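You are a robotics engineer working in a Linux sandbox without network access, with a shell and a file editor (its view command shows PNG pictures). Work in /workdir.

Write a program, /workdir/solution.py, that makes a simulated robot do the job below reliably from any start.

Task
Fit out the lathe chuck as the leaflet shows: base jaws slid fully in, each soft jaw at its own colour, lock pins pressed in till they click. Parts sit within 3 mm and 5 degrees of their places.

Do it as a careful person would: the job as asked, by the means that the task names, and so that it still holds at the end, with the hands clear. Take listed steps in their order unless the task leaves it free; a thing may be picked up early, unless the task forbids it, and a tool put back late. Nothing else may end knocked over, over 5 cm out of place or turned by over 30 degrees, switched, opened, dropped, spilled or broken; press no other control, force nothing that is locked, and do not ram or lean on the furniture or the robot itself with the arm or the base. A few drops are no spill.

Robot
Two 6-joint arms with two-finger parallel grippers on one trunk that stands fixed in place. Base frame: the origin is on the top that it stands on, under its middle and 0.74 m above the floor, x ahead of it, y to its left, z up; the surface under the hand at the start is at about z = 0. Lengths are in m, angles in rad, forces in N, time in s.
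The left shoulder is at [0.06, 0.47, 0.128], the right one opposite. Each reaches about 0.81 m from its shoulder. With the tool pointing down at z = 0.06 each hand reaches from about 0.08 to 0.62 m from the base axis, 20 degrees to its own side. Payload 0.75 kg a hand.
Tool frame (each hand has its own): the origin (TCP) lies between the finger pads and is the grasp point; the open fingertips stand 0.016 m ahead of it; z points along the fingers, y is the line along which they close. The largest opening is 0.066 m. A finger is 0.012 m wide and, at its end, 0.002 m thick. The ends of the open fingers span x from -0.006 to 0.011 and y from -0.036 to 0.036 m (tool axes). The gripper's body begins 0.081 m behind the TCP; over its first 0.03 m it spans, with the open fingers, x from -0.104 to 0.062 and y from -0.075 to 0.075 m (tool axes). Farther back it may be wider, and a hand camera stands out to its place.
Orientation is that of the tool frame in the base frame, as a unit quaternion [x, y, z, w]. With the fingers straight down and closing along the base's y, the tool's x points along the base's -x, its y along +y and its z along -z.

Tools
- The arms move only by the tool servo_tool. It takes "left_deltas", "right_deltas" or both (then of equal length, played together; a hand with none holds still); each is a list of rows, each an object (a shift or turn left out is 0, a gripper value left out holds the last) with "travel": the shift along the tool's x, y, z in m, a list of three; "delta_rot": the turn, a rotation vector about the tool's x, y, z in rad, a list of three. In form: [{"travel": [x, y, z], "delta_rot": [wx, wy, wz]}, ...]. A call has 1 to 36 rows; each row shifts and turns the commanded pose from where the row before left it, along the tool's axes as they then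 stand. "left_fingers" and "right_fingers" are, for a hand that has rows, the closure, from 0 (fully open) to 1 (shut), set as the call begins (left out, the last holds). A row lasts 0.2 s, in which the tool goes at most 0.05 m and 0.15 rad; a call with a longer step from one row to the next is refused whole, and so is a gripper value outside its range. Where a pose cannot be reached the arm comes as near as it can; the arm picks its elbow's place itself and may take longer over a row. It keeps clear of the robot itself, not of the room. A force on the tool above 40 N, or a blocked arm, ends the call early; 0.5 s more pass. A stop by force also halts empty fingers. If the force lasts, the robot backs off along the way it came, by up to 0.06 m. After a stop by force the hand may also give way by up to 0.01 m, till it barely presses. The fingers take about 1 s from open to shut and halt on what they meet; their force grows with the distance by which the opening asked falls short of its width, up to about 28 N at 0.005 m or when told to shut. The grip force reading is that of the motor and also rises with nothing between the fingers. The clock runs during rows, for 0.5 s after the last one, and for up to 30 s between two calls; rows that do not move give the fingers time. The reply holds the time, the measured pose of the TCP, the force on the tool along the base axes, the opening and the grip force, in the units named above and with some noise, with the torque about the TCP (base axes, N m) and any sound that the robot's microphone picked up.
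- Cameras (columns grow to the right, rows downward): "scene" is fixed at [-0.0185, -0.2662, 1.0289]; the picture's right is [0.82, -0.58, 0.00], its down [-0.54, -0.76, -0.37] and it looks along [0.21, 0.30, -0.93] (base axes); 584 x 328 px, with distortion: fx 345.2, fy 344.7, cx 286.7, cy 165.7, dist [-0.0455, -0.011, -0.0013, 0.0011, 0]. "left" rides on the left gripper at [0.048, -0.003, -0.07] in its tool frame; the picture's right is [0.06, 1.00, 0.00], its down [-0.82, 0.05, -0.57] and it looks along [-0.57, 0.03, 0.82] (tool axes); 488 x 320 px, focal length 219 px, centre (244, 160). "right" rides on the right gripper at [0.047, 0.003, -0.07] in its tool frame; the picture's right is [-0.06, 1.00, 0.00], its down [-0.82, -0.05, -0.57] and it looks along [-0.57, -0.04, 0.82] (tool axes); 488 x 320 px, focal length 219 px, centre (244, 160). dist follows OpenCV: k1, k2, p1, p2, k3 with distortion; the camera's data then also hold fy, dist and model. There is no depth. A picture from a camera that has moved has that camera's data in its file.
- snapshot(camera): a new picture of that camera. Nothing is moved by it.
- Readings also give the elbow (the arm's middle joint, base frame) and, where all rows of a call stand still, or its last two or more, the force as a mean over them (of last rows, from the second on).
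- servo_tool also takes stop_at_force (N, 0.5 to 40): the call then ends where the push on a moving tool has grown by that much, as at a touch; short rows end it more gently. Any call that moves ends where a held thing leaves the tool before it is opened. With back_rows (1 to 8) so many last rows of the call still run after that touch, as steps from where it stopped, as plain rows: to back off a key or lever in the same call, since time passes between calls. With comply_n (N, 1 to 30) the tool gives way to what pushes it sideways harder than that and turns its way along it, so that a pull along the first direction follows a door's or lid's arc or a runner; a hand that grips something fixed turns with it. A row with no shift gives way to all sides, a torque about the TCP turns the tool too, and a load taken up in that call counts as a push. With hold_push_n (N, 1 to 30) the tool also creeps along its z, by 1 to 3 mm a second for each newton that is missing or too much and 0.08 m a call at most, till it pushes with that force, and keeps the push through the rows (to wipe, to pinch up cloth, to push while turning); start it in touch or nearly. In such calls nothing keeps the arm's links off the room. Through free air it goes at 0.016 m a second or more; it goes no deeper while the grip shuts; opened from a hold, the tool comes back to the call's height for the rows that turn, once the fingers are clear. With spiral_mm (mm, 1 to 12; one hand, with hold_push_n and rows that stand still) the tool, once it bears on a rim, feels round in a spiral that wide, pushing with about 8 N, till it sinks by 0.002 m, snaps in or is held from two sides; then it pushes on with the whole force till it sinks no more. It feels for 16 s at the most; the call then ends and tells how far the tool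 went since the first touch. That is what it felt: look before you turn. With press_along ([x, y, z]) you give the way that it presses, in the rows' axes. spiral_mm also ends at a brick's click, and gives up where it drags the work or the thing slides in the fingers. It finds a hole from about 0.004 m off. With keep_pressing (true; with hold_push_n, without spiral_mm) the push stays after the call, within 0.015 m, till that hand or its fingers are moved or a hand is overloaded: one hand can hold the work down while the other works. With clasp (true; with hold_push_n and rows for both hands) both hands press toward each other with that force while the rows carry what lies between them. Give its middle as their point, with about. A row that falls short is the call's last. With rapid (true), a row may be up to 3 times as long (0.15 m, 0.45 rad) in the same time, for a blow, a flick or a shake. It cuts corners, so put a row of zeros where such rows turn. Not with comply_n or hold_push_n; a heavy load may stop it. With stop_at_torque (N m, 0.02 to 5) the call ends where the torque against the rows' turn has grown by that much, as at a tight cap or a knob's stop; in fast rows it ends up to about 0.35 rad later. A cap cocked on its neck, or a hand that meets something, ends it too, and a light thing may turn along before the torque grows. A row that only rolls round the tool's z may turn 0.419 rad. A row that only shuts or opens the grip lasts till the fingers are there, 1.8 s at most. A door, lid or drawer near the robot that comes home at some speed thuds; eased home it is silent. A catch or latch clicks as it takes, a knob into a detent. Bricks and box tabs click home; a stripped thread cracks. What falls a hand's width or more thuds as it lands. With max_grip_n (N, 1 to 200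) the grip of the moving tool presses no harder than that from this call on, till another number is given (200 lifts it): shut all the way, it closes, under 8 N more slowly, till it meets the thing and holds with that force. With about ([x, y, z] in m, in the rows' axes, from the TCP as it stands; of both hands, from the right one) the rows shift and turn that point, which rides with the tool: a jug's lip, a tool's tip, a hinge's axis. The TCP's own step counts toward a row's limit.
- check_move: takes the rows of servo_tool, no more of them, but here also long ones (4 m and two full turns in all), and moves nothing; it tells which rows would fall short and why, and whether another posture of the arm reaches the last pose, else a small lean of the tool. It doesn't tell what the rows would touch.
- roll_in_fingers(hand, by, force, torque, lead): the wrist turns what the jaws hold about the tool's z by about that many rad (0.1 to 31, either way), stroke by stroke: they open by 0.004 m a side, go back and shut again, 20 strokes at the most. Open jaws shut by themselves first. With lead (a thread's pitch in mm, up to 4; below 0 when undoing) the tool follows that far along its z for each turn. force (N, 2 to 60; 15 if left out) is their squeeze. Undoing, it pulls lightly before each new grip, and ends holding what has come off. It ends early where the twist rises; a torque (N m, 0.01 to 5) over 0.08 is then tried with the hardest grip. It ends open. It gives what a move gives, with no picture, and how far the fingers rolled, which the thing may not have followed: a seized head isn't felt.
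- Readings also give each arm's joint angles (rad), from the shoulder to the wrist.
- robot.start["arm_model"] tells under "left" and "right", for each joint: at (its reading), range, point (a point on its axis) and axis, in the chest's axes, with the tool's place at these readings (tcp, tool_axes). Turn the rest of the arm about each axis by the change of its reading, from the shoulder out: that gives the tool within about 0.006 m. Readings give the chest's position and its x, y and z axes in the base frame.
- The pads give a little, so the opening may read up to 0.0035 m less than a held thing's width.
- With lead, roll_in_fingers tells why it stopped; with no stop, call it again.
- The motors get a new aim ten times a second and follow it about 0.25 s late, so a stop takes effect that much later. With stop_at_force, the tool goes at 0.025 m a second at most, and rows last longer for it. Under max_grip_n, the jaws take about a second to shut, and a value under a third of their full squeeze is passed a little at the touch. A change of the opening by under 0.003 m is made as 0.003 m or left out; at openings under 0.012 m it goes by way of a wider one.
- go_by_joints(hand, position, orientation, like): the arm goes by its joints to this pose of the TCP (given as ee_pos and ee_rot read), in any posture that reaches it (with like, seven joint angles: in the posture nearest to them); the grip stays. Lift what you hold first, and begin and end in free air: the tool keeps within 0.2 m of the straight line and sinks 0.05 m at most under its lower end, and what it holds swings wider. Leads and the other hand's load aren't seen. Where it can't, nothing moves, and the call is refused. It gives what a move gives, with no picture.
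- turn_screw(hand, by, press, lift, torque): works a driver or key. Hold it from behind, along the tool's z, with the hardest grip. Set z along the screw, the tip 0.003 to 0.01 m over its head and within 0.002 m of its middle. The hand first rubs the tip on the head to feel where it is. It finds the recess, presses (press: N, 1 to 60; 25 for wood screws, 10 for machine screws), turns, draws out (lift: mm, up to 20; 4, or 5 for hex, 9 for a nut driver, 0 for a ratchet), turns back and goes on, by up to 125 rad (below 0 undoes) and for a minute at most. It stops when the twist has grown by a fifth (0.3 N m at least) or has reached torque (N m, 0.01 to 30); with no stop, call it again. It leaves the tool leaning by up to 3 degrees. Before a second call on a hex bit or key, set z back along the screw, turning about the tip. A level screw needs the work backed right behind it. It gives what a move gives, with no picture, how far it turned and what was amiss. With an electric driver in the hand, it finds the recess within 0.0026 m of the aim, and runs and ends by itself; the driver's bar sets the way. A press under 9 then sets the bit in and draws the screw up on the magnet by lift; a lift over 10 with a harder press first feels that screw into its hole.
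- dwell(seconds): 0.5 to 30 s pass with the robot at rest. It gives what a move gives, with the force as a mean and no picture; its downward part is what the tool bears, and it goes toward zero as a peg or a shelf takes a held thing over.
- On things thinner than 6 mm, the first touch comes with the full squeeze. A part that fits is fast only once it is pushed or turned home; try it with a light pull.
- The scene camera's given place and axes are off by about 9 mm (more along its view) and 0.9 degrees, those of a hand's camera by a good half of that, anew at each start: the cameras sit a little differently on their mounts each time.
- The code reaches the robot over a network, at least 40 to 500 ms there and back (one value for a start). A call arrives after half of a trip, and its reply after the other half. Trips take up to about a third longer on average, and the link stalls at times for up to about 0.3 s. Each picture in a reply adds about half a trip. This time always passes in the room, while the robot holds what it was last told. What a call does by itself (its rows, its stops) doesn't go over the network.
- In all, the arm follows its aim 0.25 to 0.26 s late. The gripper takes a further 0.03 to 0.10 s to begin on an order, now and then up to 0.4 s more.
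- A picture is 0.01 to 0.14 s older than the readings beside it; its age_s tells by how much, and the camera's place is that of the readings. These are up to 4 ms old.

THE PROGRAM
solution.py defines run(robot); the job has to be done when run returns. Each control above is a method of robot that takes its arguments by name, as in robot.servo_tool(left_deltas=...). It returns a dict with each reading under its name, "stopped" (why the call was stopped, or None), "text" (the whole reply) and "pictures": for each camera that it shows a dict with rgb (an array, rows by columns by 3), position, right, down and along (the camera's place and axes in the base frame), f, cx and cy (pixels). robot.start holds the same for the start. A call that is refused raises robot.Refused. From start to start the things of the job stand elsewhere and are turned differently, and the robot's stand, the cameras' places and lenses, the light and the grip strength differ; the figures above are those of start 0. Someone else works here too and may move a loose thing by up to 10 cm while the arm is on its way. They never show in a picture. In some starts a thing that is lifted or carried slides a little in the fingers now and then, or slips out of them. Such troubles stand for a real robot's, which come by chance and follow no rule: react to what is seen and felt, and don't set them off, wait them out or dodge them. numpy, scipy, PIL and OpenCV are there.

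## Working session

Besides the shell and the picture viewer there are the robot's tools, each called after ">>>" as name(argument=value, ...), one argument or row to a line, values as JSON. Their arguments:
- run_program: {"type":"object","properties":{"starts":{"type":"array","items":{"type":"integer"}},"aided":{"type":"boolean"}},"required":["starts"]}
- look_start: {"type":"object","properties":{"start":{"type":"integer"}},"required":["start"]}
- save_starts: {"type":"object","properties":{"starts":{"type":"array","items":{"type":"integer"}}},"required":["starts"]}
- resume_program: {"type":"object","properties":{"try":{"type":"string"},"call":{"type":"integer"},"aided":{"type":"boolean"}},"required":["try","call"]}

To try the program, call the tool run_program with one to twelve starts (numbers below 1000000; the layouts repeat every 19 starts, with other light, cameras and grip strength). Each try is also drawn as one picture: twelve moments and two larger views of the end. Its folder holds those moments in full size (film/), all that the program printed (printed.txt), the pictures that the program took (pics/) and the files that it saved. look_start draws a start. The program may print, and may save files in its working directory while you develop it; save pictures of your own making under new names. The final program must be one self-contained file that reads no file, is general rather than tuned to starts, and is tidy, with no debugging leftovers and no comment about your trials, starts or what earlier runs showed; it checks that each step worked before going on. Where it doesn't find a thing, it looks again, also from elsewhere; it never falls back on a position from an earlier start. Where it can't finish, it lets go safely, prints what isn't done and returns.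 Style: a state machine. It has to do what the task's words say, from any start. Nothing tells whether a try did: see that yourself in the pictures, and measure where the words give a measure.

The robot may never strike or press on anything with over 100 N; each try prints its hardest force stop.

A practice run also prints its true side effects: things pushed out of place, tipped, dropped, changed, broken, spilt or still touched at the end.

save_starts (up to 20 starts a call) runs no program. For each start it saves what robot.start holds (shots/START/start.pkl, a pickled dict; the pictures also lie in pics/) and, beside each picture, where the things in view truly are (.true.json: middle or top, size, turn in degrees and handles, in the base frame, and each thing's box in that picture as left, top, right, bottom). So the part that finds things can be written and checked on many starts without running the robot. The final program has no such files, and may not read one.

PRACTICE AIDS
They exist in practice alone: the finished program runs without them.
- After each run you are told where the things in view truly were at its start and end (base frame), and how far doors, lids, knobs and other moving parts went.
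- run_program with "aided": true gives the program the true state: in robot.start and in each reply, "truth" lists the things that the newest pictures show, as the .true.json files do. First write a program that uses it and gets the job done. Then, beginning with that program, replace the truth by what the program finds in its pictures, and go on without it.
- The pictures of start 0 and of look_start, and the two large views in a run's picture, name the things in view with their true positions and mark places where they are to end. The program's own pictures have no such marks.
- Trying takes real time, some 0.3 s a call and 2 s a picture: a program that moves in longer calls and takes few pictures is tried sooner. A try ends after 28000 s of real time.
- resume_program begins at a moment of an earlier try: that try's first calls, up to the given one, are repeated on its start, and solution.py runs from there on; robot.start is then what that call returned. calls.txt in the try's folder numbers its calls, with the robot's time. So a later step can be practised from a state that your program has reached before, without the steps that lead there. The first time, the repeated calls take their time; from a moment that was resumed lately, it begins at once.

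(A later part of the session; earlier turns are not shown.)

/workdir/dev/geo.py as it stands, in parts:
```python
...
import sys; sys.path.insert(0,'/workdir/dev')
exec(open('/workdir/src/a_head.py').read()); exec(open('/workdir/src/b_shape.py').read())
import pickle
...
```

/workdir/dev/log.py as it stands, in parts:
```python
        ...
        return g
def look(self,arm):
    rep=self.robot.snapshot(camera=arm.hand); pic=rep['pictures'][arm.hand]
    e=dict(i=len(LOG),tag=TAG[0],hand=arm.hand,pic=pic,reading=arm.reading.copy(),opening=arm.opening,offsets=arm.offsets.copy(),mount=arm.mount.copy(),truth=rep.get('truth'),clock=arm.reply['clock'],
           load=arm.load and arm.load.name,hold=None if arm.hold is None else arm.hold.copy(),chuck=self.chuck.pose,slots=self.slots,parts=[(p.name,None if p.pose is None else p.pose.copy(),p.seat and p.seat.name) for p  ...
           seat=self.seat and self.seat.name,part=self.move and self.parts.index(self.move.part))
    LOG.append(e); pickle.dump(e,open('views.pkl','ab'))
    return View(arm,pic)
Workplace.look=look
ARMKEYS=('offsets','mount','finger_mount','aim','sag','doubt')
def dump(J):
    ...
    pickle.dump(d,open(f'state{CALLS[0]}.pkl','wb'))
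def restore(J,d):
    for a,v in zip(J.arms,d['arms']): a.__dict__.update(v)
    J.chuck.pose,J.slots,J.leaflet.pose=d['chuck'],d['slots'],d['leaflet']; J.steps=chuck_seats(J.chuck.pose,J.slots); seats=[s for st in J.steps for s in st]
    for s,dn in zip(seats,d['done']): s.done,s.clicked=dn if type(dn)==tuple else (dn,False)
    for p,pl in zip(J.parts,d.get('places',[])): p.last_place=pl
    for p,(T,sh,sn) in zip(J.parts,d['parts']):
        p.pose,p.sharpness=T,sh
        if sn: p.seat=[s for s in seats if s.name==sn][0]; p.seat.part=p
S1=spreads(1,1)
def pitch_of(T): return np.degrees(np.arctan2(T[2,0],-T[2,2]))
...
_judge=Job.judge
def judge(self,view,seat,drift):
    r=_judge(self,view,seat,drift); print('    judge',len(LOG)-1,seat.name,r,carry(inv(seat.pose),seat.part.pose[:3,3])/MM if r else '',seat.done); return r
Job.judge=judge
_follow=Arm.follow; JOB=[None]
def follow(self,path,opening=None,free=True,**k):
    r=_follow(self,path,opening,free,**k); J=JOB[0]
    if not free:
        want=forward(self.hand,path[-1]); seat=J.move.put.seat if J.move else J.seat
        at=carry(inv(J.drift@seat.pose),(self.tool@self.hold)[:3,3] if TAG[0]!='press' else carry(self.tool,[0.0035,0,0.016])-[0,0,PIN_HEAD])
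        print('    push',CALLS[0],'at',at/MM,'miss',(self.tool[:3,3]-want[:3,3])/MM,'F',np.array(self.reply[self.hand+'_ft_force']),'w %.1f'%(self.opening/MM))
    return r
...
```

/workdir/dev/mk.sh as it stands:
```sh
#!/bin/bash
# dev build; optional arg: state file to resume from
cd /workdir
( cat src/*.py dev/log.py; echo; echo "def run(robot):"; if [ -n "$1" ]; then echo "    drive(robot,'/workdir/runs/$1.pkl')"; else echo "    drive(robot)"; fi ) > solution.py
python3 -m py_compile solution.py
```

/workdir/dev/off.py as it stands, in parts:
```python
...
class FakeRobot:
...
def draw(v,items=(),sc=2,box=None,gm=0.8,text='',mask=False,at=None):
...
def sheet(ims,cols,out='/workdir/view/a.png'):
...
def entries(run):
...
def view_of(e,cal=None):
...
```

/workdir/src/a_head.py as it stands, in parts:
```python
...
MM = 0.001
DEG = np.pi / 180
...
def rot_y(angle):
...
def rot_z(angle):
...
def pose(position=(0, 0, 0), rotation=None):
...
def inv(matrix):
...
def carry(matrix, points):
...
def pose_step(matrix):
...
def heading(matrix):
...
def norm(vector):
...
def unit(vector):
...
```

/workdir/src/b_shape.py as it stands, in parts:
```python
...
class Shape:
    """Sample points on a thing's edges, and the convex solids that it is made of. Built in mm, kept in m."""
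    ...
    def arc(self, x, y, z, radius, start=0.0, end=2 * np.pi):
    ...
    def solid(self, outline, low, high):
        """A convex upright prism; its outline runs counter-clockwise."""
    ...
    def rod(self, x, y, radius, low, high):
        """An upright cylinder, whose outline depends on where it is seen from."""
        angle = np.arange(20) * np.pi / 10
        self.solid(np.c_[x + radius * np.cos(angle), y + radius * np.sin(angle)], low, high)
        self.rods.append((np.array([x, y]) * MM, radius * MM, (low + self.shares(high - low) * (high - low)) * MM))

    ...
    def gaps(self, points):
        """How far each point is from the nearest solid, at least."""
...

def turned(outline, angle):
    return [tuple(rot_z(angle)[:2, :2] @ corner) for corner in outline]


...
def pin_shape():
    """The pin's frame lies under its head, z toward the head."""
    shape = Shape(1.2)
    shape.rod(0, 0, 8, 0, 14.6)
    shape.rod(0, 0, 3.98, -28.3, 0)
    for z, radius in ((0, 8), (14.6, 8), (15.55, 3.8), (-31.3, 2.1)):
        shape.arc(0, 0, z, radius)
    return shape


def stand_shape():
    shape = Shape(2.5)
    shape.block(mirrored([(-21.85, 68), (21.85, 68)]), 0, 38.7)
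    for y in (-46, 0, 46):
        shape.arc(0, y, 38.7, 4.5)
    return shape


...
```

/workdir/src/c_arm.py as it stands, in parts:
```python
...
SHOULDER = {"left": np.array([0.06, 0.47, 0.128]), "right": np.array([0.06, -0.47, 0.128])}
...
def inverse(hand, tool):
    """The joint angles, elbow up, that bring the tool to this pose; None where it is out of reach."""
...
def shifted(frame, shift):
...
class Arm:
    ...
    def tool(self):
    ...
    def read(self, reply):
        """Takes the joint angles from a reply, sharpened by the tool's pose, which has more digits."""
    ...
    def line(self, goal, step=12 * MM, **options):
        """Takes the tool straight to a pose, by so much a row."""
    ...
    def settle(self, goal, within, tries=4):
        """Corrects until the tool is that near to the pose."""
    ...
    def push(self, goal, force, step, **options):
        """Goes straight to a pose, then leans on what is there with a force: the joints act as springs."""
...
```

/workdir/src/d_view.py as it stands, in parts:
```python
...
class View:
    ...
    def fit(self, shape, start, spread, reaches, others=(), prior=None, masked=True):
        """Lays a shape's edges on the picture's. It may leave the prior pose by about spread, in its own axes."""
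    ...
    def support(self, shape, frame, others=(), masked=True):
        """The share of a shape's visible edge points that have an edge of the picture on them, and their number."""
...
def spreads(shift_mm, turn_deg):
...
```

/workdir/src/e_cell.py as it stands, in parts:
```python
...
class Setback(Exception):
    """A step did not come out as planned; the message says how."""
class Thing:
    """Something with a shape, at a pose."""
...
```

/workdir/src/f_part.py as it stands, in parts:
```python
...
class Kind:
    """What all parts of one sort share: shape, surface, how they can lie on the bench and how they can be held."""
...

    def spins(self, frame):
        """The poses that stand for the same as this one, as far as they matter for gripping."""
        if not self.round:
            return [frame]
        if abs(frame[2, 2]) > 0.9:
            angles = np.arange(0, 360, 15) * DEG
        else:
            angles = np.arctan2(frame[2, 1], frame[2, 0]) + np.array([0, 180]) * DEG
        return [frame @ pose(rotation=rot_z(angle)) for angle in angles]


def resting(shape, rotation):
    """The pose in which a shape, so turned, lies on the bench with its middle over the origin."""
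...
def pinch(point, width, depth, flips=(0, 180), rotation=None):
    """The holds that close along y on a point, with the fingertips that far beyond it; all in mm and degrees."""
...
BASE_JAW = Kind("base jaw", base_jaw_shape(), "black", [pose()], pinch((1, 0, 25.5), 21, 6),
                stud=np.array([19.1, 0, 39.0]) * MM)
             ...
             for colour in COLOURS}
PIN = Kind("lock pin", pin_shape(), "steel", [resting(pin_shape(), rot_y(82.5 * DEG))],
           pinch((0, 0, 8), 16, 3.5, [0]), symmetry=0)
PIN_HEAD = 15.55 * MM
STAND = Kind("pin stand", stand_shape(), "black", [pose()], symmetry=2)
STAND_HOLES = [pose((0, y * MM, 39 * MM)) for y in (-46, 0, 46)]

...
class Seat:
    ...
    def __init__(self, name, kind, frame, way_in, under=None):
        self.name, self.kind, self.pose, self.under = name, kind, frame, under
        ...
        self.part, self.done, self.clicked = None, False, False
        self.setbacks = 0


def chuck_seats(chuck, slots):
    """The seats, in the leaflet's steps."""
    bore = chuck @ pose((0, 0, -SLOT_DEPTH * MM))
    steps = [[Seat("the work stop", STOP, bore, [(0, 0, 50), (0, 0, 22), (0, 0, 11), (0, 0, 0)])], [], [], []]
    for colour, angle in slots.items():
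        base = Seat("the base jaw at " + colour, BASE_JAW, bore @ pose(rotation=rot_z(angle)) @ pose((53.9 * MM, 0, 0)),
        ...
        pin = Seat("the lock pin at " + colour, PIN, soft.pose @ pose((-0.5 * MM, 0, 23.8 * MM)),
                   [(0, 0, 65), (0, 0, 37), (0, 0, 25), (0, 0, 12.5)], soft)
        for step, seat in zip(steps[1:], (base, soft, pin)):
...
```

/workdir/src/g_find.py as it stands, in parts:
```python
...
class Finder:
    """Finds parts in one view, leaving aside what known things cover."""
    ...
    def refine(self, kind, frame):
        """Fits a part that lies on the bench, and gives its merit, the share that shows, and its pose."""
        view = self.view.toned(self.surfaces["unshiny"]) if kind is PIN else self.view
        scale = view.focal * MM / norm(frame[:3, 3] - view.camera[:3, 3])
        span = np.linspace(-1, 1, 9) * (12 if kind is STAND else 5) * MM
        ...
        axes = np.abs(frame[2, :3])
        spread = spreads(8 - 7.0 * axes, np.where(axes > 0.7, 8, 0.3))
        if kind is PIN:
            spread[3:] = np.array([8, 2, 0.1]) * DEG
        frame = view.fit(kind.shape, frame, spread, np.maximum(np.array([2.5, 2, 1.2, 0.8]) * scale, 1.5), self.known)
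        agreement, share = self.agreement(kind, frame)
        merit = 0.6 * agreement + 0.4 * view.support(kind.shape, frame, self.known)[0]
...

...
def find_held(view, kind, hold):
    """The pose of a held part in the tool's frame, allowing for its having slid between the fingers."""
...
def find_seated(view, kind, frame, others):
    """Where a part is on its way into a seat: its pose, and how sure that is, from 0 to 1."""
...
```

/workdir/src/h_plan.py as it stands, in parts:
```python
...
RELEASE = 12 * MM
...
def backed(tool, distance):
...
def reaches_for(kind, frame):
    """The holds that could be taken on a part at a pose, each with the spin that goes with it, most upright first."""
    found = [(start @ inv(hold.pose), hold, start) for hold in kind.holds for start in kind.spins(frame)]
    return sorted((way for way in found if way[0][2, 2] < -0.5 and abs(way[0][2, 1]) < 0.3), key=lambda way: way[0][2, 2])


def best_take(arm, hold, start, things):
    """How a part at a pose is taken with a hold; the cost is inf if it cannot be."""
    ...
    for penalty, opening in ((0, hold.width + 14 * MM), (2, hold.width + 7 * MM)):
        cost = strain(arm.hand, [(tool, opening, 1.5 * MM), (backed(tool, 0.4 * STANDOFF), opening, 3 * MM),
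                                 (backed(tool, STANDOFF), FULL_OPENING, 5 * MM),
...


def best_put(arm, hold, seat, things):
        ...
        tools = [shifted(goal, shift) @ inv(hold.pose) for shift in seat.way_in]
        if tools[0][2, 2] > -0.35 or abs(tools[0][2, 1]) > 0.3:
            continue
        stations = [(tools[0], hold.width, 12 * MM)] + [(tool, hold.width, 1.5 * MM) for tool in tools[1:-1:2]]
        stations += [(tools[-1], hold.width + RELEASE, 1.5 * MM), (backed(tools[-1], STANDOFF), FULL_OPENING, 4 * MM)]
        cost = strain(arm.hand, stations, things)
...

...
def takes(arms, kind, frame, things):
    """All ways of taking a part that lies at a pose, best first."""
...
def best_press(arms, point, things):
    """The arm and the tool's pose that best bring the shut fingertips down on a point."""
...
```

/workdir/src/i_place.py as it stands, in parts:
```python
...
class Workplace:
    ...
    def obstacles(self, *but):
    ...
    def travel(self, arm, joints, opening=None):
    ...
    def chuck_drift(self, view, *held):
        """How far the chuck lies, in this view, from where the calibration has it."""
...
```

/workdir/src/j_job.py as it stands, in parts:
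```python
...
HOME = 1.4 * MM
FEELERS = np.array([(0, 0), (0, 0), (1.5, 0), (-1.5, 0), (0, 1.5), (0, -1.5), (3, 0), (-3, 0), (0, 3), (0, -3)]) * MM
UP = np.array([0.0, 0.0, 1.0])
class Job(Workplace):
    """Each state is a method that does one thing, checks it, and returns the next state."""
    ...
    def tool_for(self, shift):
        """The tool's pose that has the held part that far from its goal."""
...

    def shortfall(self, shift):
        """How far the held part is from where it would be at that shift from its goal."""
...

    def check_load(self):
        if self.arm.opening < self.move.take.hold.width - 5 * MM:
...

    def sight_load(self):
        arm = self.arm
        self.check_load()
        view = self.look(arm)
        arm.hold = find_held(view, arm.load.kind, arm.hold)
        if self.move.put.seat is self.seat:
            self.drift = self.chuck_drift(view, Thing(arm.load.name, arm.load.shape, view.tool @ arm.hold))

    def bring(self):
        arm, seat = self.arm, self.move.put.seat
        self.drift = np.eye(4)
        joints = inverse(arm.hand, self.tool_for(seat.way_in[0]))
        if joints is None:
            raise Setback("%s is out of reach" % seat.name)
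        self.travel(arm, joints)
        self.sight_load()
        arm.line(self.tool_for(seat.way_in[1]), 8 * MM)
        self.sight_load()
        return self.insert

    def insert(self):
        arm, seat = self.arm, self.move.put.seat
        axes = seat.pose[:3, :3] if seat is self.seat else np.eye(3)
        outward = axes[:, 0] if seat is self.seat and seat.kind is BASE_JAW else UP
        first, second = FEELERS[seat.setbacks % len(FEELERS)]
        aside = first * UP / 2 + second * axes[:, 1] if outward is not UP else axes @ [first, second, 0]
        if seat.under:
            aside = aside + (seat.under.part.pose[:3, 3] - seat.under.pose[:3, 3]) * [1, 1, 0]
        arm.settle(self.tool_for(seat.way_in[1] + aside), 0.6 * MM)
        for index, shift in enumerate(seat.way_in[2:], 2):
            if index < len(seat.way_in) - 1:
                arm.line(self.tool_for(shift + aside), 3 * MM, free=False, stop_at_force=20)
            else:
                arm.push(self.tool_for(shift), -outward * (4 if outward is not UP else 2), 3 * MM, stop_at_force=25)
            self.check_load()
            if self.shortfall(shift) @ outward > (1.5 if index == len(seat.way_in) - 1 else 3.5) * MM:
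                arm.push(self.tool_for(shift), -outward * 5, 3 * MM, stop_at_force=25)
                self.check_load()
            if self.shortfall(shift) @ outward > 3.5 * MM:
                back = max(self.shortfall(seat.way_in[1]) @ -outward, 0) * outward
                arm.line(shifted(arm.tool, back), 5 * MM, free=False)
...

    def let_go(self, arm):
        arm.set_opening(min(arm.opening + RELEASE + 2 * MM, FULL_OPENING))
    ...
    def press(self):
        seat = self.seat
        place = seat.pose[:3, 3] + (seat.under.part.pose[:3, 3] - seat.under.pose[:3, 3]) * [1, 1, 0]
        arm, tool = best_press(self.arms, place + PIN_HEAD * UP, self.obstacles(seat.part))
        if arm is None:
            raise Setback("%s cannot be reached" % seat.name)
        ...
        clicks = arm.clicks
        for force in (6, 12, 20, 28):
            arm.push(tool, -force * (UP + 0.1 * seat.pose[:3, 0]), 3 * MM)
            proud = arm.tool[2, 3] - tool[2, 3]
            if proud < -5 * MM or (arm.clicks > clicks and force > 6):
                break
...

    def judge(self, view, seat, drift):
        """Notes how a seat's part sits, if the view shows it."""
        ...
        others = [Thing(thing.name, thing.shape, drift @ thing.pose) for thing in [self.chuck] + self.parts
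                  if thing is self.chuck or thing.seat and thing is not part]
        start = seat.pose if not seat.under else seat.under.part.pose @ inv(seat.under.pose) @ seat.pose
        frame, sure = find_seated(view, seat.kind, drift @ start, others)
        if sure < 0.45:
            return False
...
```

View /workdir/view/a.png

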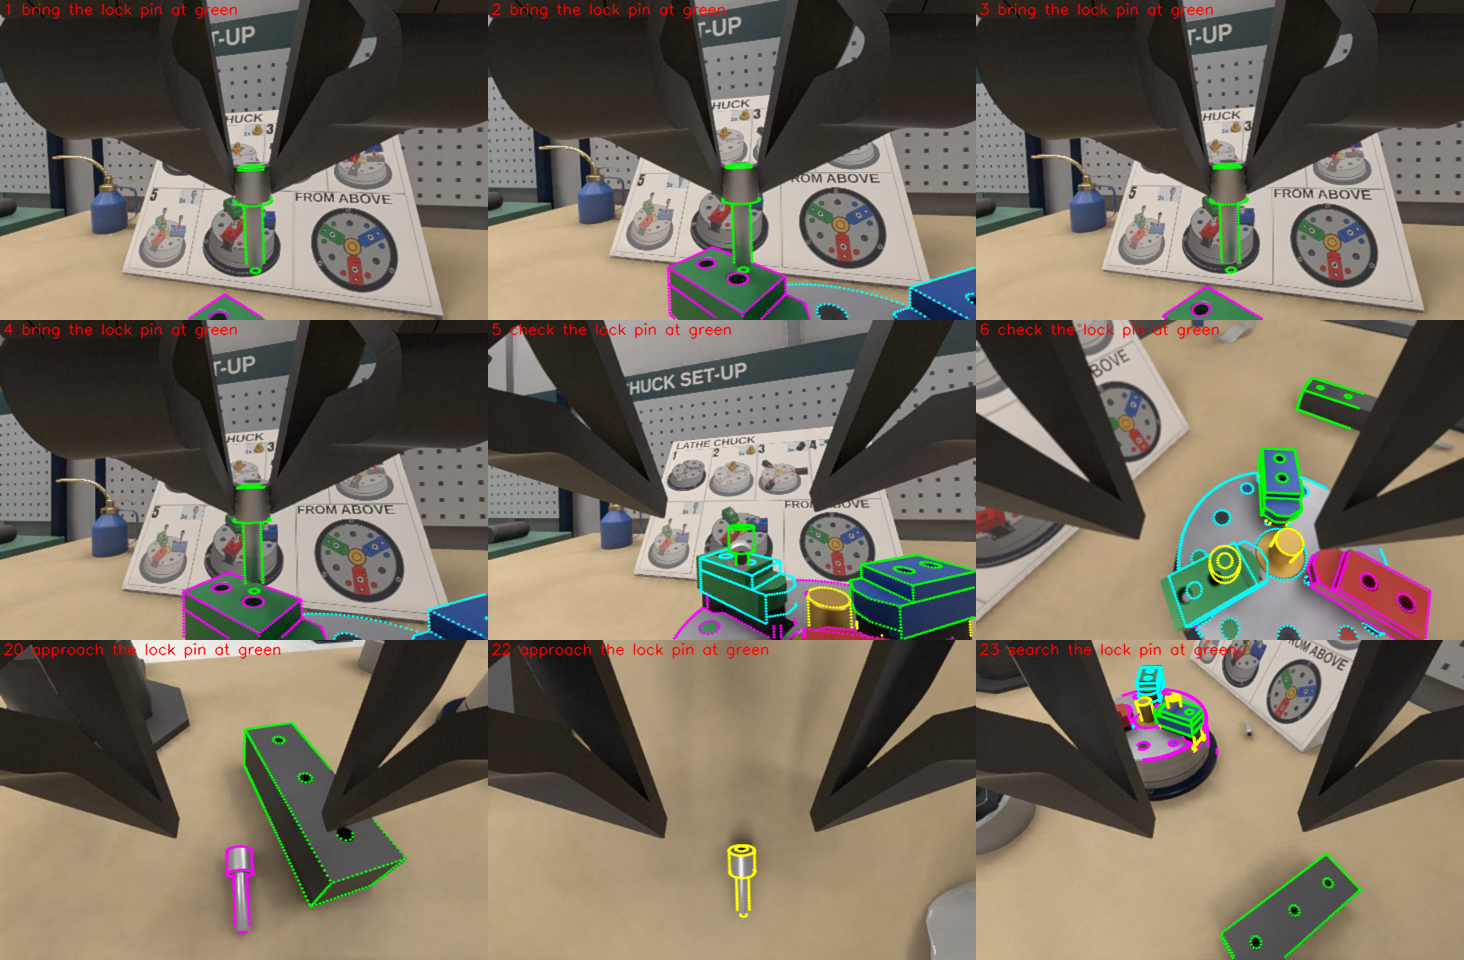

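```bash
cd /workdir && cat > dev/q4.py <<'E'
exec(open('/workdir/dev/off.py').read())
np.set_printoptions(precision=1)
E=entries('012_start0'); ims=[]
for i in (60,61,62,63,64,65,66,67):
    e=E[i]; v=view_of(e); tr=e['truth'] if isinstance(e['truth'],list) else e['truth']['things']
    T=v.tool@e['hold'] if e['load'] else None
    print(i,[(t['centre'],t['tilt']) for t in tr if 'lock' in t['name']], '' if T is None else (carry(T,[0,0,-7.9*MM])/MM, round(np.degrees(np.arccos(T[2,2])),1)), e['chuck'][:2,3]/MM)
for run,idx in (('012_start0',(61,62,65,66)),('014_start0',(1,2,4,12,17))):
    E=entries(run)
    for i in idx:
        e=E[i]; v=view_of(e); ims.append(draw(v,[(PIN.shape,v.tool@e['hold'])] if i in (61,65,1,12) else [],3,390,text=str(i),at=carry(v.tool@e['hold'],[0,0,-0.011]))[:,90:300])
sheet(ims,5)
E
python3 dev/q4.py
```

```text
60 [([0.108, -0.31, 0.007], 82), ([0.242, -0.399, 0.007], 83), ([0.301, -0.365, 0.007], 83)]  [244.3  -2.4]
61 [([0.108, -0.31, 0.007], 82), ([0.271, 0.044, 0.156], 2), ([0.301, -0.365, 0.007], 83)] (array([270.1,  41.5, 153.2]), np.float64(0.8)) [244.3  -2.4]
62 [([0.108, -0.31, 0.007], 82), ([0.274, 0.043, 0.134], 4), ([0.301, -0.365, 0.007], 83)] (array([272.9,  40.8, 132.7]), np.float64(0.1)) [244.3  -2.4]
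63 [([0.108, -0.31, 0.007], 82), ([0.272, 0.046, 0.11], 1), ([0.301, -0.365, 0.007], 83)]  [244.3  -2.4]
64 [([0.108, -0.31, 0.007], 82), ([0.272, 0.046, 0.11], 1), ([0.301, -0.365, 0.007], 83)]  [244.3  -2.4]
65 [([0.191, -0.001, 0.158], 1), ([0.272, 0.046, 0.11], 1), ([0.301, -0.365, 0.007], 83)] (array([190.7,  -3.2, 157.8]), np.float64(0.6)) [244.3  -2.4]
66 [([0.191, 0.0, 0.133], 2), ([0.272, 0.046, 0.11], 1), ([0.301, -0.365, 0.007], 83)] (array([190.3,  -2. , 133. ]), np.float64(0.2)) [244.3  -2.4]
67 [([0.193, 0.0, 0.11], 1), ([0.272, 0.046, 0.11], 1), ([0.301, -0.365, 0.007], 83)]  [244.3  -2.4]
```

View /workdir/view/a.png

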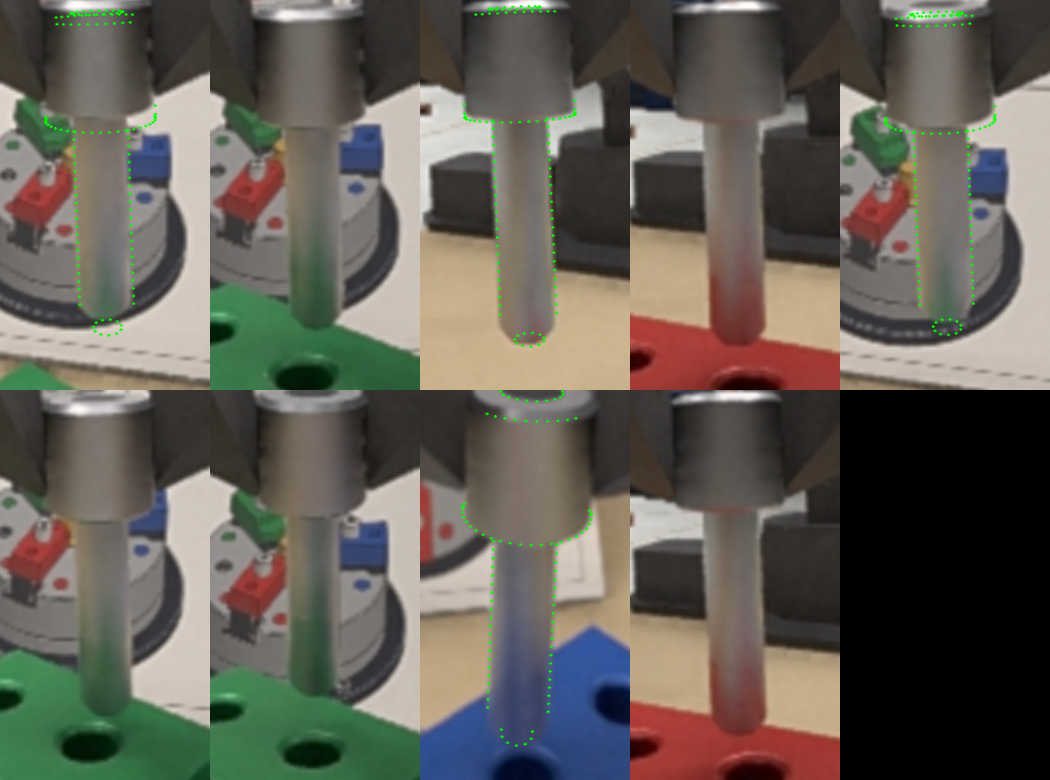

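```bash
cd /workdir && cat > dev/q5.py <<'E'
exec(open('/workdir/dev/off.py').read())
np.set_printoptions(precision=1)
ims=[];raw=[]
for run,idx in (('012_start0',(60,64,68)),('014_start0',(0,10,20,22))):
    E=entries(run)
    for i in idx:
        e=E[i]; v=view_of(e); P=min((p[1] for p in e['parts'] if p[0]=='lock pin' and p[1] is not None),key=lambda T:norm(T[:3,3]-v.tool[:3,3]))
        F=Finder(v,[]); s=F.refine(PIN,P); print(i,s.merit,pose_step(inv(P)@s.pose)/spreads(1,1),s.pose[2,3]/MM,np.degrees(np.arccos(s.pose[2,2])))
        ims.append(draw(v,[(PIN.shape,s.pose)],3,330,text=str(i),at=carry(s.pose,[0,0,-0.008]))[:,90:240]); raw.append(draw(v,[],3,330,at=carry(s.pose,[0,0,-0.008]))[:,90:240])
sheet(ims+raw,7)
E
python3 dev/q5.py
```

```text
60 0.7836744100038524 [ 0.3  0.5 -0.7 -0.   0.   0. ] 7.619077000400288 82.56701241054147
64 0.7869810664823487 [ 0.8 -0.4  1.3  1.7  0.3 -0. ] 6.917193561282168 83.0177558789594
68 0.7485697338493286 [-0.1  0.1  0.9  0.  -0.2  0. ] 7.797861911718064 82.67334974594495
0 0.8024103670801218 [ 0.3  0.4 -1.   0.2  1.1  0. ] 7.5839606581635906 83.60904268345246
10 0.718474405922026 [ 0.4  1.1 -1.1  0.8  0.7 -0. ] 7.418871323759378 82.63780109773552
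20 0.7649680388926963 [-0.  -0.2  0.1 -0.2 -0.7 -0. ] 7.549772417008663 82.85089224126033
22 0.6677006880628111 [ 0.2  0.4 -0.1  0.7  0.2 -0. ] 7.5930374323307355 82.47799210731537
```

View /workdir/view/a.png

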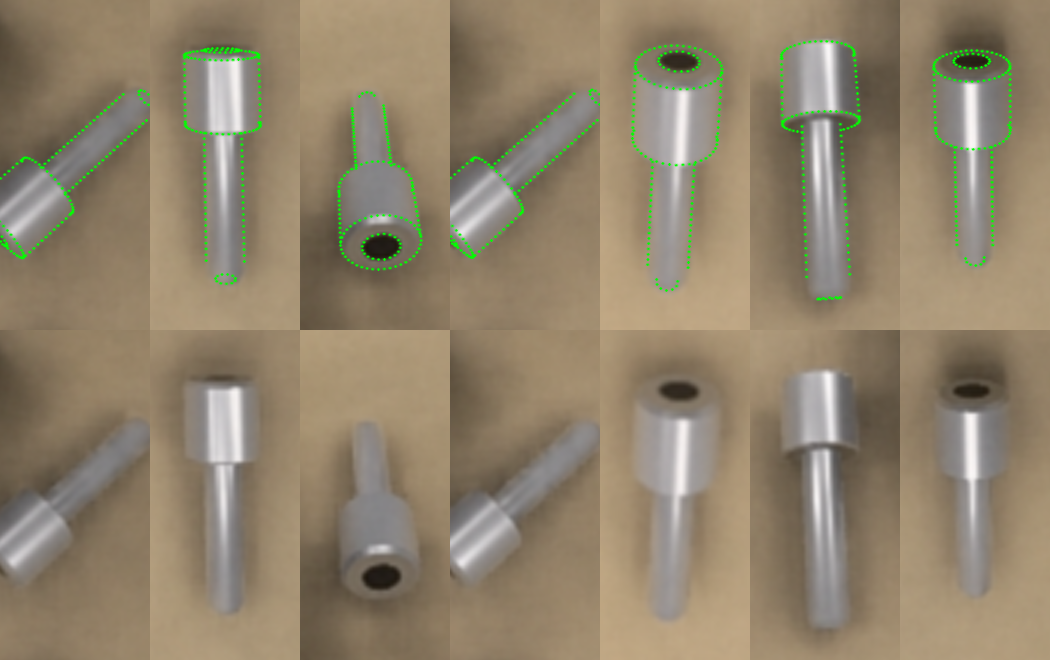

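```bash
cd /workdir && sed -i "s/P=min((p\[1\] for p in e\['parts'\].*$/P=e['parts'][e['part']][1]/; s/for run,idx in .*/for run,idx in (('012_start0',(60,64)),('014_start0',(0,15))):/; s/sheet(ims+raw,7)/sheet(ims+raw,8)/" dev/q5.py && python3 dev/q5.py; grep -n "stopped\|grasp" runs/012_start0/printed.txt | tail -4; sed -n '246,266p' runs/012_start0/calls.txt | tr '\n' ';'
```

```text
60 0.7329427203753024 [ 0.6 -0.3 -0.4  0.6  2.1 -0. ] 6.876374338719238 85.3975555344812
64 0.7869810664823487 [ 0.8 -0.4  1.3  1.7  0.3 -0. ] 6.917193561282168 83.0177558789594
0 0.7530666247500328 [ 0.4 -0.2 -0.2  0.6  2.7 -0. ] 7.118708314140536 85.97435627870193
15 0.7686730809569877 [ 1.1 -0.8  1.3  1.5  0.3 -0. ] 6.575472555086612 82.98799580657092
52:    grasp w 14.3 [1.  0.  0.8 0.  0.1 0. ]
58:    grasp w 14.6 [0.8 0.  0.6 0.  0.1 0. ]
59:      # 308 heard: thud stopped in row 15 (right hand): the held thing left the tool; the commanded pose is now the measured one
60:SETBACK in bring the right arm was stopped on its way
246 530.7 s snapshot;247 538.8 s servo_tool;248 539.0 s snapshot;249 541.4 s servo_tool;250 542.8 s servo_tool;251 544.3 s servo_tool;252 546.9 s servo_tool;253 548.3 s servo_tool;254 549.7 s servo_tool;255 551.9 s servo_tool;256 554.1 s servo_tool;257 559.6 s servo_tool;258 560.0 s snapshot;259 562.0 s servo_tool;260 562.3 s snapshot;261 563.9 s servo_tool;262 565.3 s servo_tool;263 566.7 s servo_tool;264 568.1 s servo_tool;265 570.8 s servo_tool;266 573.5 s servo_tool;
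```

View /workdir/view/a.png

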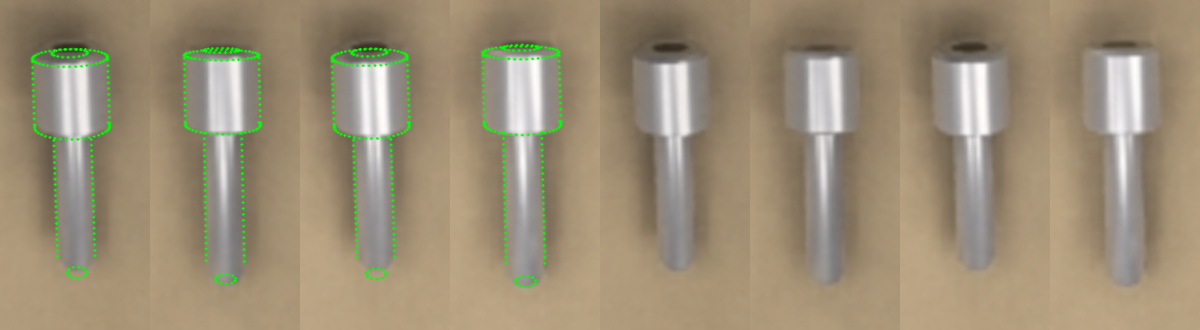

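```bash
cd /workdir && cat > dev/q6.py <<'E'
exec(open('/workdir/dev/off.py').read())
np.set_printoptions(precision=2)
def mk(p):
    s=Shape(0.8)
    s.rod(0,0,p['R'],p['c0'],p['h']); s.rod(0,0,p['r'],-p['l'],0)
    a=np.arange(20)*np.pi/10
    s.solid(np.c_[np.cos(a),np.sin(a)]*p['rt'],-p['L'],-p['l']); s.solid(np.c_[np.cos(a),np.sin(a)]*p['Rt'],p['h'],p['H'])
    for z,r in ((p['c0'],p['R']),(p['h'],p['R']),(p['H'],p['Rt']),(p['H'],p['so']),(-p['L'],p['rt']),(-p['l'],p['r'])): s.arc(0,0,z,r)
    return s
p=dict(R=8,c0=0,h=14.8,H=15.8,Rt=7,so=3.8,r=4,l=28.3,L=31.2,rt=2.3)
D=[]
for run,idx in (('012_start0',(60,64,68,65,66,67)),('014_start0',(0,10,15,20,22,12,16,17))):
    E=entries(run)
    for i in idx:
        e=E[i]; v=view_of(e)
        if e['load']: T=v.tool@e['hold']; sp=spreads((1,.5,1),(.5,1.5,.1))
        elif e['tag']=='check': T=e['parts'][e['part']][1]; sp=spreads((.5,.5,2),.5)
        else:
            T=Finder(v,[]).refine(PIN,e['parts'][e['part']][1]).pose; c=T[:3,3]; T=pose((c[0],c[1],0),rot_z(np.arctan2(T[1,2],T[0,2])))@pose((0,0,7.93*MM),rot_y(82.6*DEG)); sp=spreads((.3,1,2),(1,.3,.1))
        D.append([v,T,sp,T,i])
def res(p,fit):
    s=mk(p); out=[]
    for d in D:
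        v,T,sp,T0,i=d
        if fit: d[1]=T=v.fit(s,T,sp,fit,prior=T0)
        out.append(v.support(s,T)[0])
    return np.array(out)
res(p,(5,4,3,2))
for it in range(4):
    for k in p:
        if k=='c0': continue
        c=[(res({**p,k:p[k]+dx},None).mean(),dx) for dx in (-.4,-.2,-.1,0,.1,.2,.4)]; p[k]=round(p[k]+max(c)[1],2)
    r=res(p,(2,1.5)); print(p,r.mean())
print(r)
s=mk(p); sheet([draw(d[0],[(s,d[1])],3,330,text=str(d[4]),at=carry(d[1],[0,0,-0.008]))[:,90:240] for d in D],7)
for d in D: print(d[4],pose_step(inv(d[3])@d[1])/spreads(1,1))
E
python3 dev/q6.py
```

```text
{'R': 7.8, 'c0': 0, 'h': 14.6, 'H': 15.9, 'Rt': 7, 'so': 3.6, 'r': 4, 'l': 28.7, 'L': 31.2, 'rt': 2.4} 0.6952060399450579
{'R': 7.8, 'c0': 0, 'h': 14.6, 'H': 15.9, 'Rt': 7, 'so': 3.6, 'r': 4, 'l': 29.1, 'L': 31.2, 'rt': 2.4} 0.7004534542567014
{'R': 7.8, 'c0': 0, 'h': 14.6, 'H': 15.9, 'Rt': 7, 'so': 3.7, 'r': 4, 'l': 29.5, 'L': 31.1, 'rt': 2.5} 0.7071807892483409
{'R': 7.8, 'c0': 0, 'h': 14.6, 'H': 15.9, 'Rt': 6.9, 'so': 3.6, 'r': 4, 'l': 29.5, 'L': 31.1, 'rt': 2.5} 0.7070435863694648
[0.68 0.65 0.78 0.85 0.79 0.59 0.71 0.55 0.73 0.6  0.6  0.71 0.83 0.83]
60 [ 0.04 -0.01  1.23 -0.1   0.04  0.  ]
64 [-0.02  0.06  0.2  -0.21  0.05  0.  ]
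68 [-0.01  0.05 -0.06  0.16 -0.09  0.  ]
65 [-0.52  0.14  0.46  0.2  -0.06  0.  ]
66 [-0.3   0.04  0.14  0.12 -0.41  0.  ]
67 [-0.21 -0.03  1.02 -0.12 -0.17  0.  ]
0 [ 0.02  0.    1.14 -0.26  0.04 -0.  ]
10 [ 0.13  0.02 -0.02 -0.05 -0.11  0.  ]
15 [ 0.01  0.13  0.33 -0.09  0.05  0.  ]
20 [ 0.06  0.02 -0.33 -0.03 -0.01  0.  ]
22 [ 0.08 -0.02 -0.31  0.1   0.01  0.  ]
12 [ 0.4  -0.08 -0.38  0.05 -0.31  0.  ]
16 [-0.78  0.04 -0.06 -0.03 -0.25  0.  ]
17 [-0.26  0.05  0.13  0.02 -0.1   0.  ]
```

View /workdir/view/a.png

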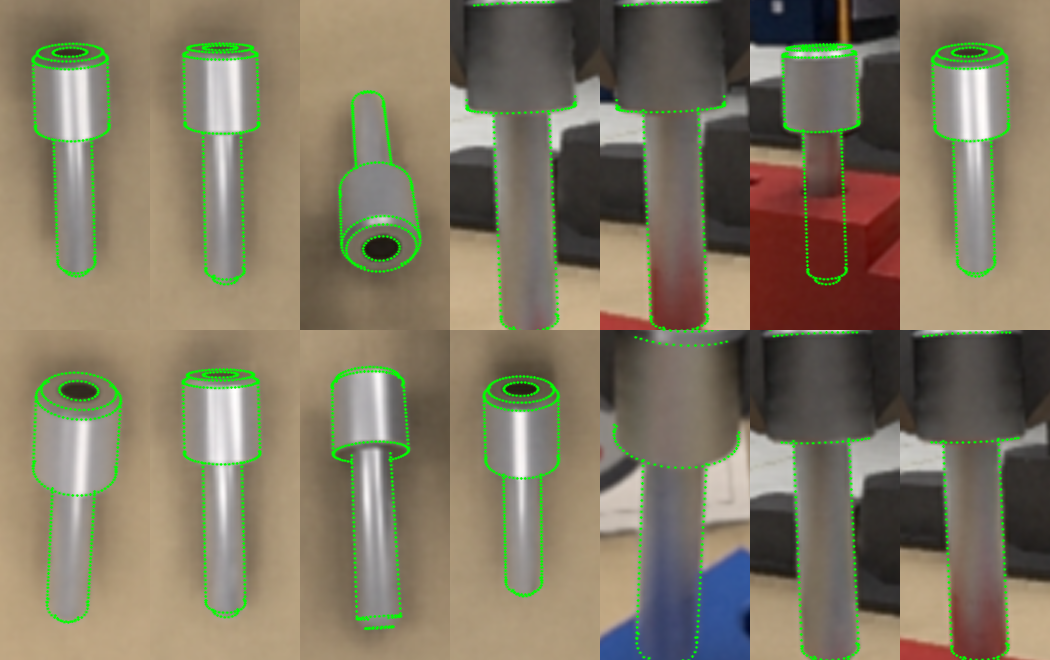

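```bash
cd /workdir && python3 - <<'E'
s=open('src/b_shape.py').read()
a=s.index("    shape = Shape(1.2)\n"); b=s.index("def stand_shape")
s=s[:a]+'''    shape = Shape(1.0)
    shape.rod(0, 0, 7.9, 0, 14.7)
    shape.rod(0, 0, 4, -29.4, 0)
    shape.solid(ring(0, 0, 6.9), 14.7, 15.9)
    shape.solid(ring(0, 0, 2.5), -31.1, -29.4)
    for z, radius in ((0, 7.9), (14.7, 7.9), (15.9, 6.9), (15.9, 3.6), (-29.4, 4), (-31.1, 2.5)):
        shape.arc(0, 0, z, radius)
    return shape


'''+s[b:]
s=s.replace('''        angle = np.arange(20) * np.pi / 10
        self.solid(np.c_[x + radius * np.cos(angle), y + radius * np.sin(angle)], low, high)
''','''        self.solid(ring(x, y, radius), low, high)
''')
s=s.replace('''def turned(outline''','''def ring(x, y, radius):
    angle = np.arange(20) * np.pi / 10
    return np.c_[x + radius * np.cos(angle), y + radius * np.sin(angle)]


def turned(outline''')
open('src/b_shape.py','w').write(s)

s=open('src/f_part.py').read()
a=s.index('PIN = Kind('); b=s.index('STAND = Kind(')
s=s[:a]+'''PIN = Kind("lock pin", pin_shape(), "steel", [resting(pin_shape(), rot_y(82.5 * DEG))],
           pinch((0, 0, 8), 16, 4, [0]) + pinch((0, 0, -7.5), 47, 2.5, rotation=rot_y(-82.5 * DEG) @ rot_z(90 * DEG)),
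           symmetry=0)
PIN_HEAD = 15.9 * MM
'''+s[b:]
s=s.replace("[(0, 0, 65), (0, 0, 37), (0, 0, 25), (0, 0, 12.5)]","[(0, 0, 60), (0, 0, 35.5), (0, 0, 26.5), (0, 0, 12.5)]")
open('src/f_part.py','w').write(s)

s=open('src/g_find.py').read()
s=s.replace('''        spread = spreads(8 - 7.0 * axes, np.where(axes > 0.7, 8, 0.3))
        if kind is PIN:
            spread[3:] = np.array([8, 2, 0.1]) * DEG
        frame = view.fit(kind.shape, frame, spread, np.maximum(np.array([2.5, 2, 1.2, 0.8]) * scale, 1.5), self.known)
''','''        spread = spreads(np.where(axes > 0.7, 0.7, 6), np.where(axes > 0.7, 8, 0.3))
        frame = view.fit(kind.shape, frame, spread, np.maximum(np.array([2.5, 2, 1.2, 0.8]) * scale, 1.5), self.known)
        if kind is PIN:
            frame = self.view.fit(kind.shape, frame, spreads((0.1, 0.2, 2), 0.1), np.maximum(np.array([2.5, 2, 1.2, 0.8]) * scale, 1.5),
                                  self.known)
''')
s=s.replace('''        """Fits a part that lies on the bench, and gives its merit, the share that shows, and its pose."""
''','''        """Fits a part that lies on the bench, and gives its merit, the share that shows, and its pose."""
        frame = kind.laid_down(frame)
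''')
open('src/g_find.py','w').write(s)

s=open('src/f_part.py').read()
s=s.replace('''    def spins(self''','''    def laid_down(self, frame):
        """The resting pose that is nearest to this one."""
        rest = max(self.rests, key=lambda rest: -abs(rest[2, 2] - frame[2, 2]) if self.round else rest[2, :3] @ frame[2, :3])
        axis = int(np.argmin(np.abs(rest[2, :3]) + (2 * self.round * (abs(rest[2, 2]) < 0.9), self.round, 0)))
        laid = pose(rotation=rot_z(np.arctan2(frame[1, axis], frame[0, axis]) - np.arctan2(rest[1, axis], rest[0, axis]))) @ rest
        return shifted(laid, (frame - laid)[:3, 3] * [1, 1, 0])

    def spins(self''')
open('src/f_part.py','w').write(s)

s=open('src/h_plan.py').read()
s=s.replace("abs(way[0][2, 1]) < 0.3","abs(way[0][2, 1]) < 0.24").replace("abs(tools[0][2, 1]) > 0.3","abs(tools[0][2, 1]) > 0.24")
s=s.replace("(tool, opening, 1.5 * MM), (backed(tool, 0.4","(tool, opening, 1.0 * MM), (backed(tool, 0.4")
s=s.replace("(tools[-1], hold.width + RELEASE, 1.5 * MM)","(tools[-1], hold.width + RELEASE, 1.0 * MM)")
open('src/h_plan.py','w').write(s)
E
cat >> dev/off.py <<'E'
def job_from(path):
    exec(open('/workdir/dev/log.py').read().split("ARMKEYS=")[0].split("def look(")[0],globals())
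    g=open('/workdir/dev/log.py').read(); exec(g[g.index('def restore('):g.index('S1=spreads')],globals())
    d=pickle.load(open(f'/workdir/runs/{path}.pkl','rb')); st=dict(max(d['last'],key=lambda r:r['clock'])); st['pictures']={h:dict(position=[0,0,0],right=[1,0,0],down=[0,1,0],along=[0,0,1]) for h in SHOULDER}
    J=Job(FakeRobot(st)); restore(J,d); return J
E
cat > dev/q7.py <<'E'
exec(open('/workdir/dev/off.py').read())
J=job_from('014_start0/state392'); p=[p for p in J.parts if p.kind is PIN and not p.seat][0]; print(p.pose, J.leaflet.pose[:2,3], heading(J.leaflet.pose)/DEG)
t0=time.time(); tk=takes(J.arms,PIN,p.pose,J.obstacles(p)); print(len(tk),[(t.arm.hand,round(t.cost,1),t.hold.width) for t in tk[:4]],time.time()-t0)
rng=np.random.default_rng(0); bad=[]; n=0; th=J.obstacles(p)
for k in range(250):
    T=pose((rng.uniform(0.0,0.46),rng.uniform(-0.4,0.2),0),rot_z(rng.uniform(0,7)))@PIN.rests[0]; pts=carry(T,np.vstack(PIN.shape.corners))
    if min(t.gaps(pts).min() for t in th)<0: continue
    n+=1
    if not any(best_take(a,h,s,th).cost<np.inf for _,h,s in reaches_for(PIN,T) for a in J.arms):
        t=min(th,key=lambda t:t.gaps(pts).min()); bad.append((t.name,round(t.gaps(pts).min()/MM)))
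print(n,len(bad),sorted(bad))
E
python3 dev/q7.py
```

```text
[[-0.1  0.9 -0.5  0.4]
 [-0.1 -0.5 -0.8 -0. ]
 [-1.  -0.   0.1  0. ]
 [ 0.   0.   0.   1. ]] [0.6 0.1] -1.5
5 [('right', np.float64(1.1), 0.047), ('right', np.float64(1.3), 0.047), ('left', np.float64(2.3), 0.047), ('right', np.float64(2.5), 0.047)] 0.15326189994812012
171 5 [('chuck', 28), ('leaflet', 2), ('mast foot', 3), ('mast foot', 20), ('mast foot', 27)]
```

```bash
cd /workdir && python3 - <<'E'
s=open('src/j_job.py').read()
a=s.index("    def sight_load("); b=s.index("    def let_go(")
s=s[:a]+'''    def sight_load(self):
        """Sees how the part lies in the fingers, and where its seat is."""
        arm, seat = self.arm, self.move.put.seat
        self.check_load()
        view = self.look(arm)
        arm.hold = find_held(view, arm.load.kind, arm.hold)
        if seat is self.seat:
            held = Thing(arm.load.name, arm.load.shape, view.tool @ arm.hold)
            self.drift = self.chuck_drift(view, held)
            if seat.under:
                self.judge(view, seat.under, self.drift, held)

    def bring(self):
        arm, seat = self.arm, self.move.put.seat
        self.drift = np.eye(4)
        joints = inverse(arm.hand, self.tool_for(seat.way_in[0]))
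        if joints is None:
            raise Setback("%s is out of reach" % seat.name)
        self.travel(arm, joints)
        self.sight_load()
        arm.line(self.tool_for(seat.way_in[1] + seat.play()), 8 * MM)
        self.sight_load()
        return self.insert

    def insert(self):
        """Takes the part in by stages. Where it is held up, it is drawn back; the next try aims a little aside."""
        arm, (_, seat, goal) = self.arm, self.move.put
        outward = unit(seat.way_in[-2] - seat.way_in[-1]) if seat.kind is not BASE_JAW or seat is not self.seat else seat.pose[:3, 0]
        first, second = FEELERS[seat.setbacks % len(FEELERS)]
        aside = seat.play() + second * goal[:3, 1] + first * (goal[:3, 0] if outward[2] > 0.5 else UP / 2)
        arm.settle(self.tool_for(seat.way_in[1] + aside), 0.6 * MM)
        for index, shift in enumerate(seat.way_in[2:], 3):
            last = index == len(seat.way_in)
            target = self.tool_for(shift + (seat.play() if last else aside))
            if seat.kind is PIN and seat is self.seat:
                forces, leeway = [0], 7 if last else 3
            else:
                forces, leeway = ([2 if outward[2] > 0.5 else 4, 6], 1.5) if last else ([0, 3], 3)
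            for force in forces:
                arm.push(target, -force * outward, 3 * MM, stop_at_force=20)
                self.check_load()
                short = (arm.tool - target)[:3, 3] @ outward
                if short < leeway * MM:
                    break
            if short > max(leeway, 3) * MM:
                back = (self.tool_for(seat.way_in[1]) - arm.tool)[:3, 3] @ outward
                arm.line(shifted(arm.tool, (back + 3 * MM) * outward), 5 * MM, free=False)
                raise Setback("%s is blocked" % seat.name)
        return self.release

'''+s[b:]
a=s.index("    def shortfall("); b=s.index("    def check_load(")
s=s[:a]+s[b:]
s=s.replace('''        place = seat.pose[:3, 3] + (seat.under.part.pose[:3, 3] - seat.under.pose[:3, 3]) * [1, 1, 0]
        arm, tool = best_press(self.arms, place + PIN_HEAD * UP, self.obstacles(seat.part))
''','''        arm, tool = best_press(self.arms, seat.pose[:3, 3] + seat.play() + PIN_HEAD * UP, self.obstacles(seat.part))
''')
s=s.replace("for force in (6, 12, 20, 28):","for force in (2, 7, 12, 20, 28):").replace("if proud < -5 * MM or (arm.clicks > clicks and force > 6):","if proud < -3 * MM or (arm.clicks > clicks and force > 7):")
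s=s.replace("def judge(self, view, seat, drift):","def judge(self, view, seat, drift, *held):")
s=s.replace('''                  if thing is self.chuck or thing.seat and thing is not part]
        start = seat.pose if not seat.under else seat.under.part.pose @ inv(seat.under.pose) @ seat.pose
        frame, sure = find_seated(view, seat.kind, drift @ start, others)
''','''                  if thing is self.chuck or thing.seat and thing is not part] + list(held)
        start = shifted(seat.pose, seat.play()) if seat.kind is PIN else seat.pose
        frame, sure = find_seated(view, seat.kind, drift @ start, others)
''')
s=s.replace("FEELERS = np.array([(0, 0), (0, 0), (1.5, 0), (-1.5, 0), (0, 1.5), (0, -1.5), (3, 0), (-3, 0), (0, 3), (0, -3)]) * MM","FEELERS = np.array([(0, 0), (0, 0), (1.8, 0), (-1.8, 0), (0, 1.5), (0, -1.5), (3.5, 0), (-3.5, 0), (0, 3), (0, -3)]) * MM")
open('src/j_job.py','w').write(s)
s=open('src/f_part.py').read()
s=s.replace('''        self.setbacks = 0
''','''        self.setbacks = 0

    def play(self):
        """How far the seat has shifted with the jaw that it is on."""
        if not self.under or not self.under.part:
            return np.zeros(3)
        return self.pose[:3, 0] * max(carry(inv(self.under.pose), self.under.part.pose[:3, 3])[0], 0)
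''')
open('src/f_part.py','w').write(s)
s=open('dev/log.py').read()
s=s.replace('''def judge(self,view,seat,drift):
    r=_judge(self,view,seat,drift);''','''def judge(self,view,seat,drift,*h):
    r=_judge(self,view,seat,drift,*h);''')
s=s.replace("def follow(self,path,opening=None,free=True,**k):\n    r=_follow","def follow(self,path,opening=None,free=True,**k):\n    T0=self.tool; r=_follow")
s=s.replace("print('    push',CALLS[0],'at',at/MM,","print('    push',CALLS[0],'from',carry(inv(J.drift@seat.pose),(T0@self.hold)[:3,3])/MM if TAG[0]=='insert' else '','at',at/MM,")
open('dev/log.py','w').write(s)
E
dev/mk.sh
```

```text
(no output)
```

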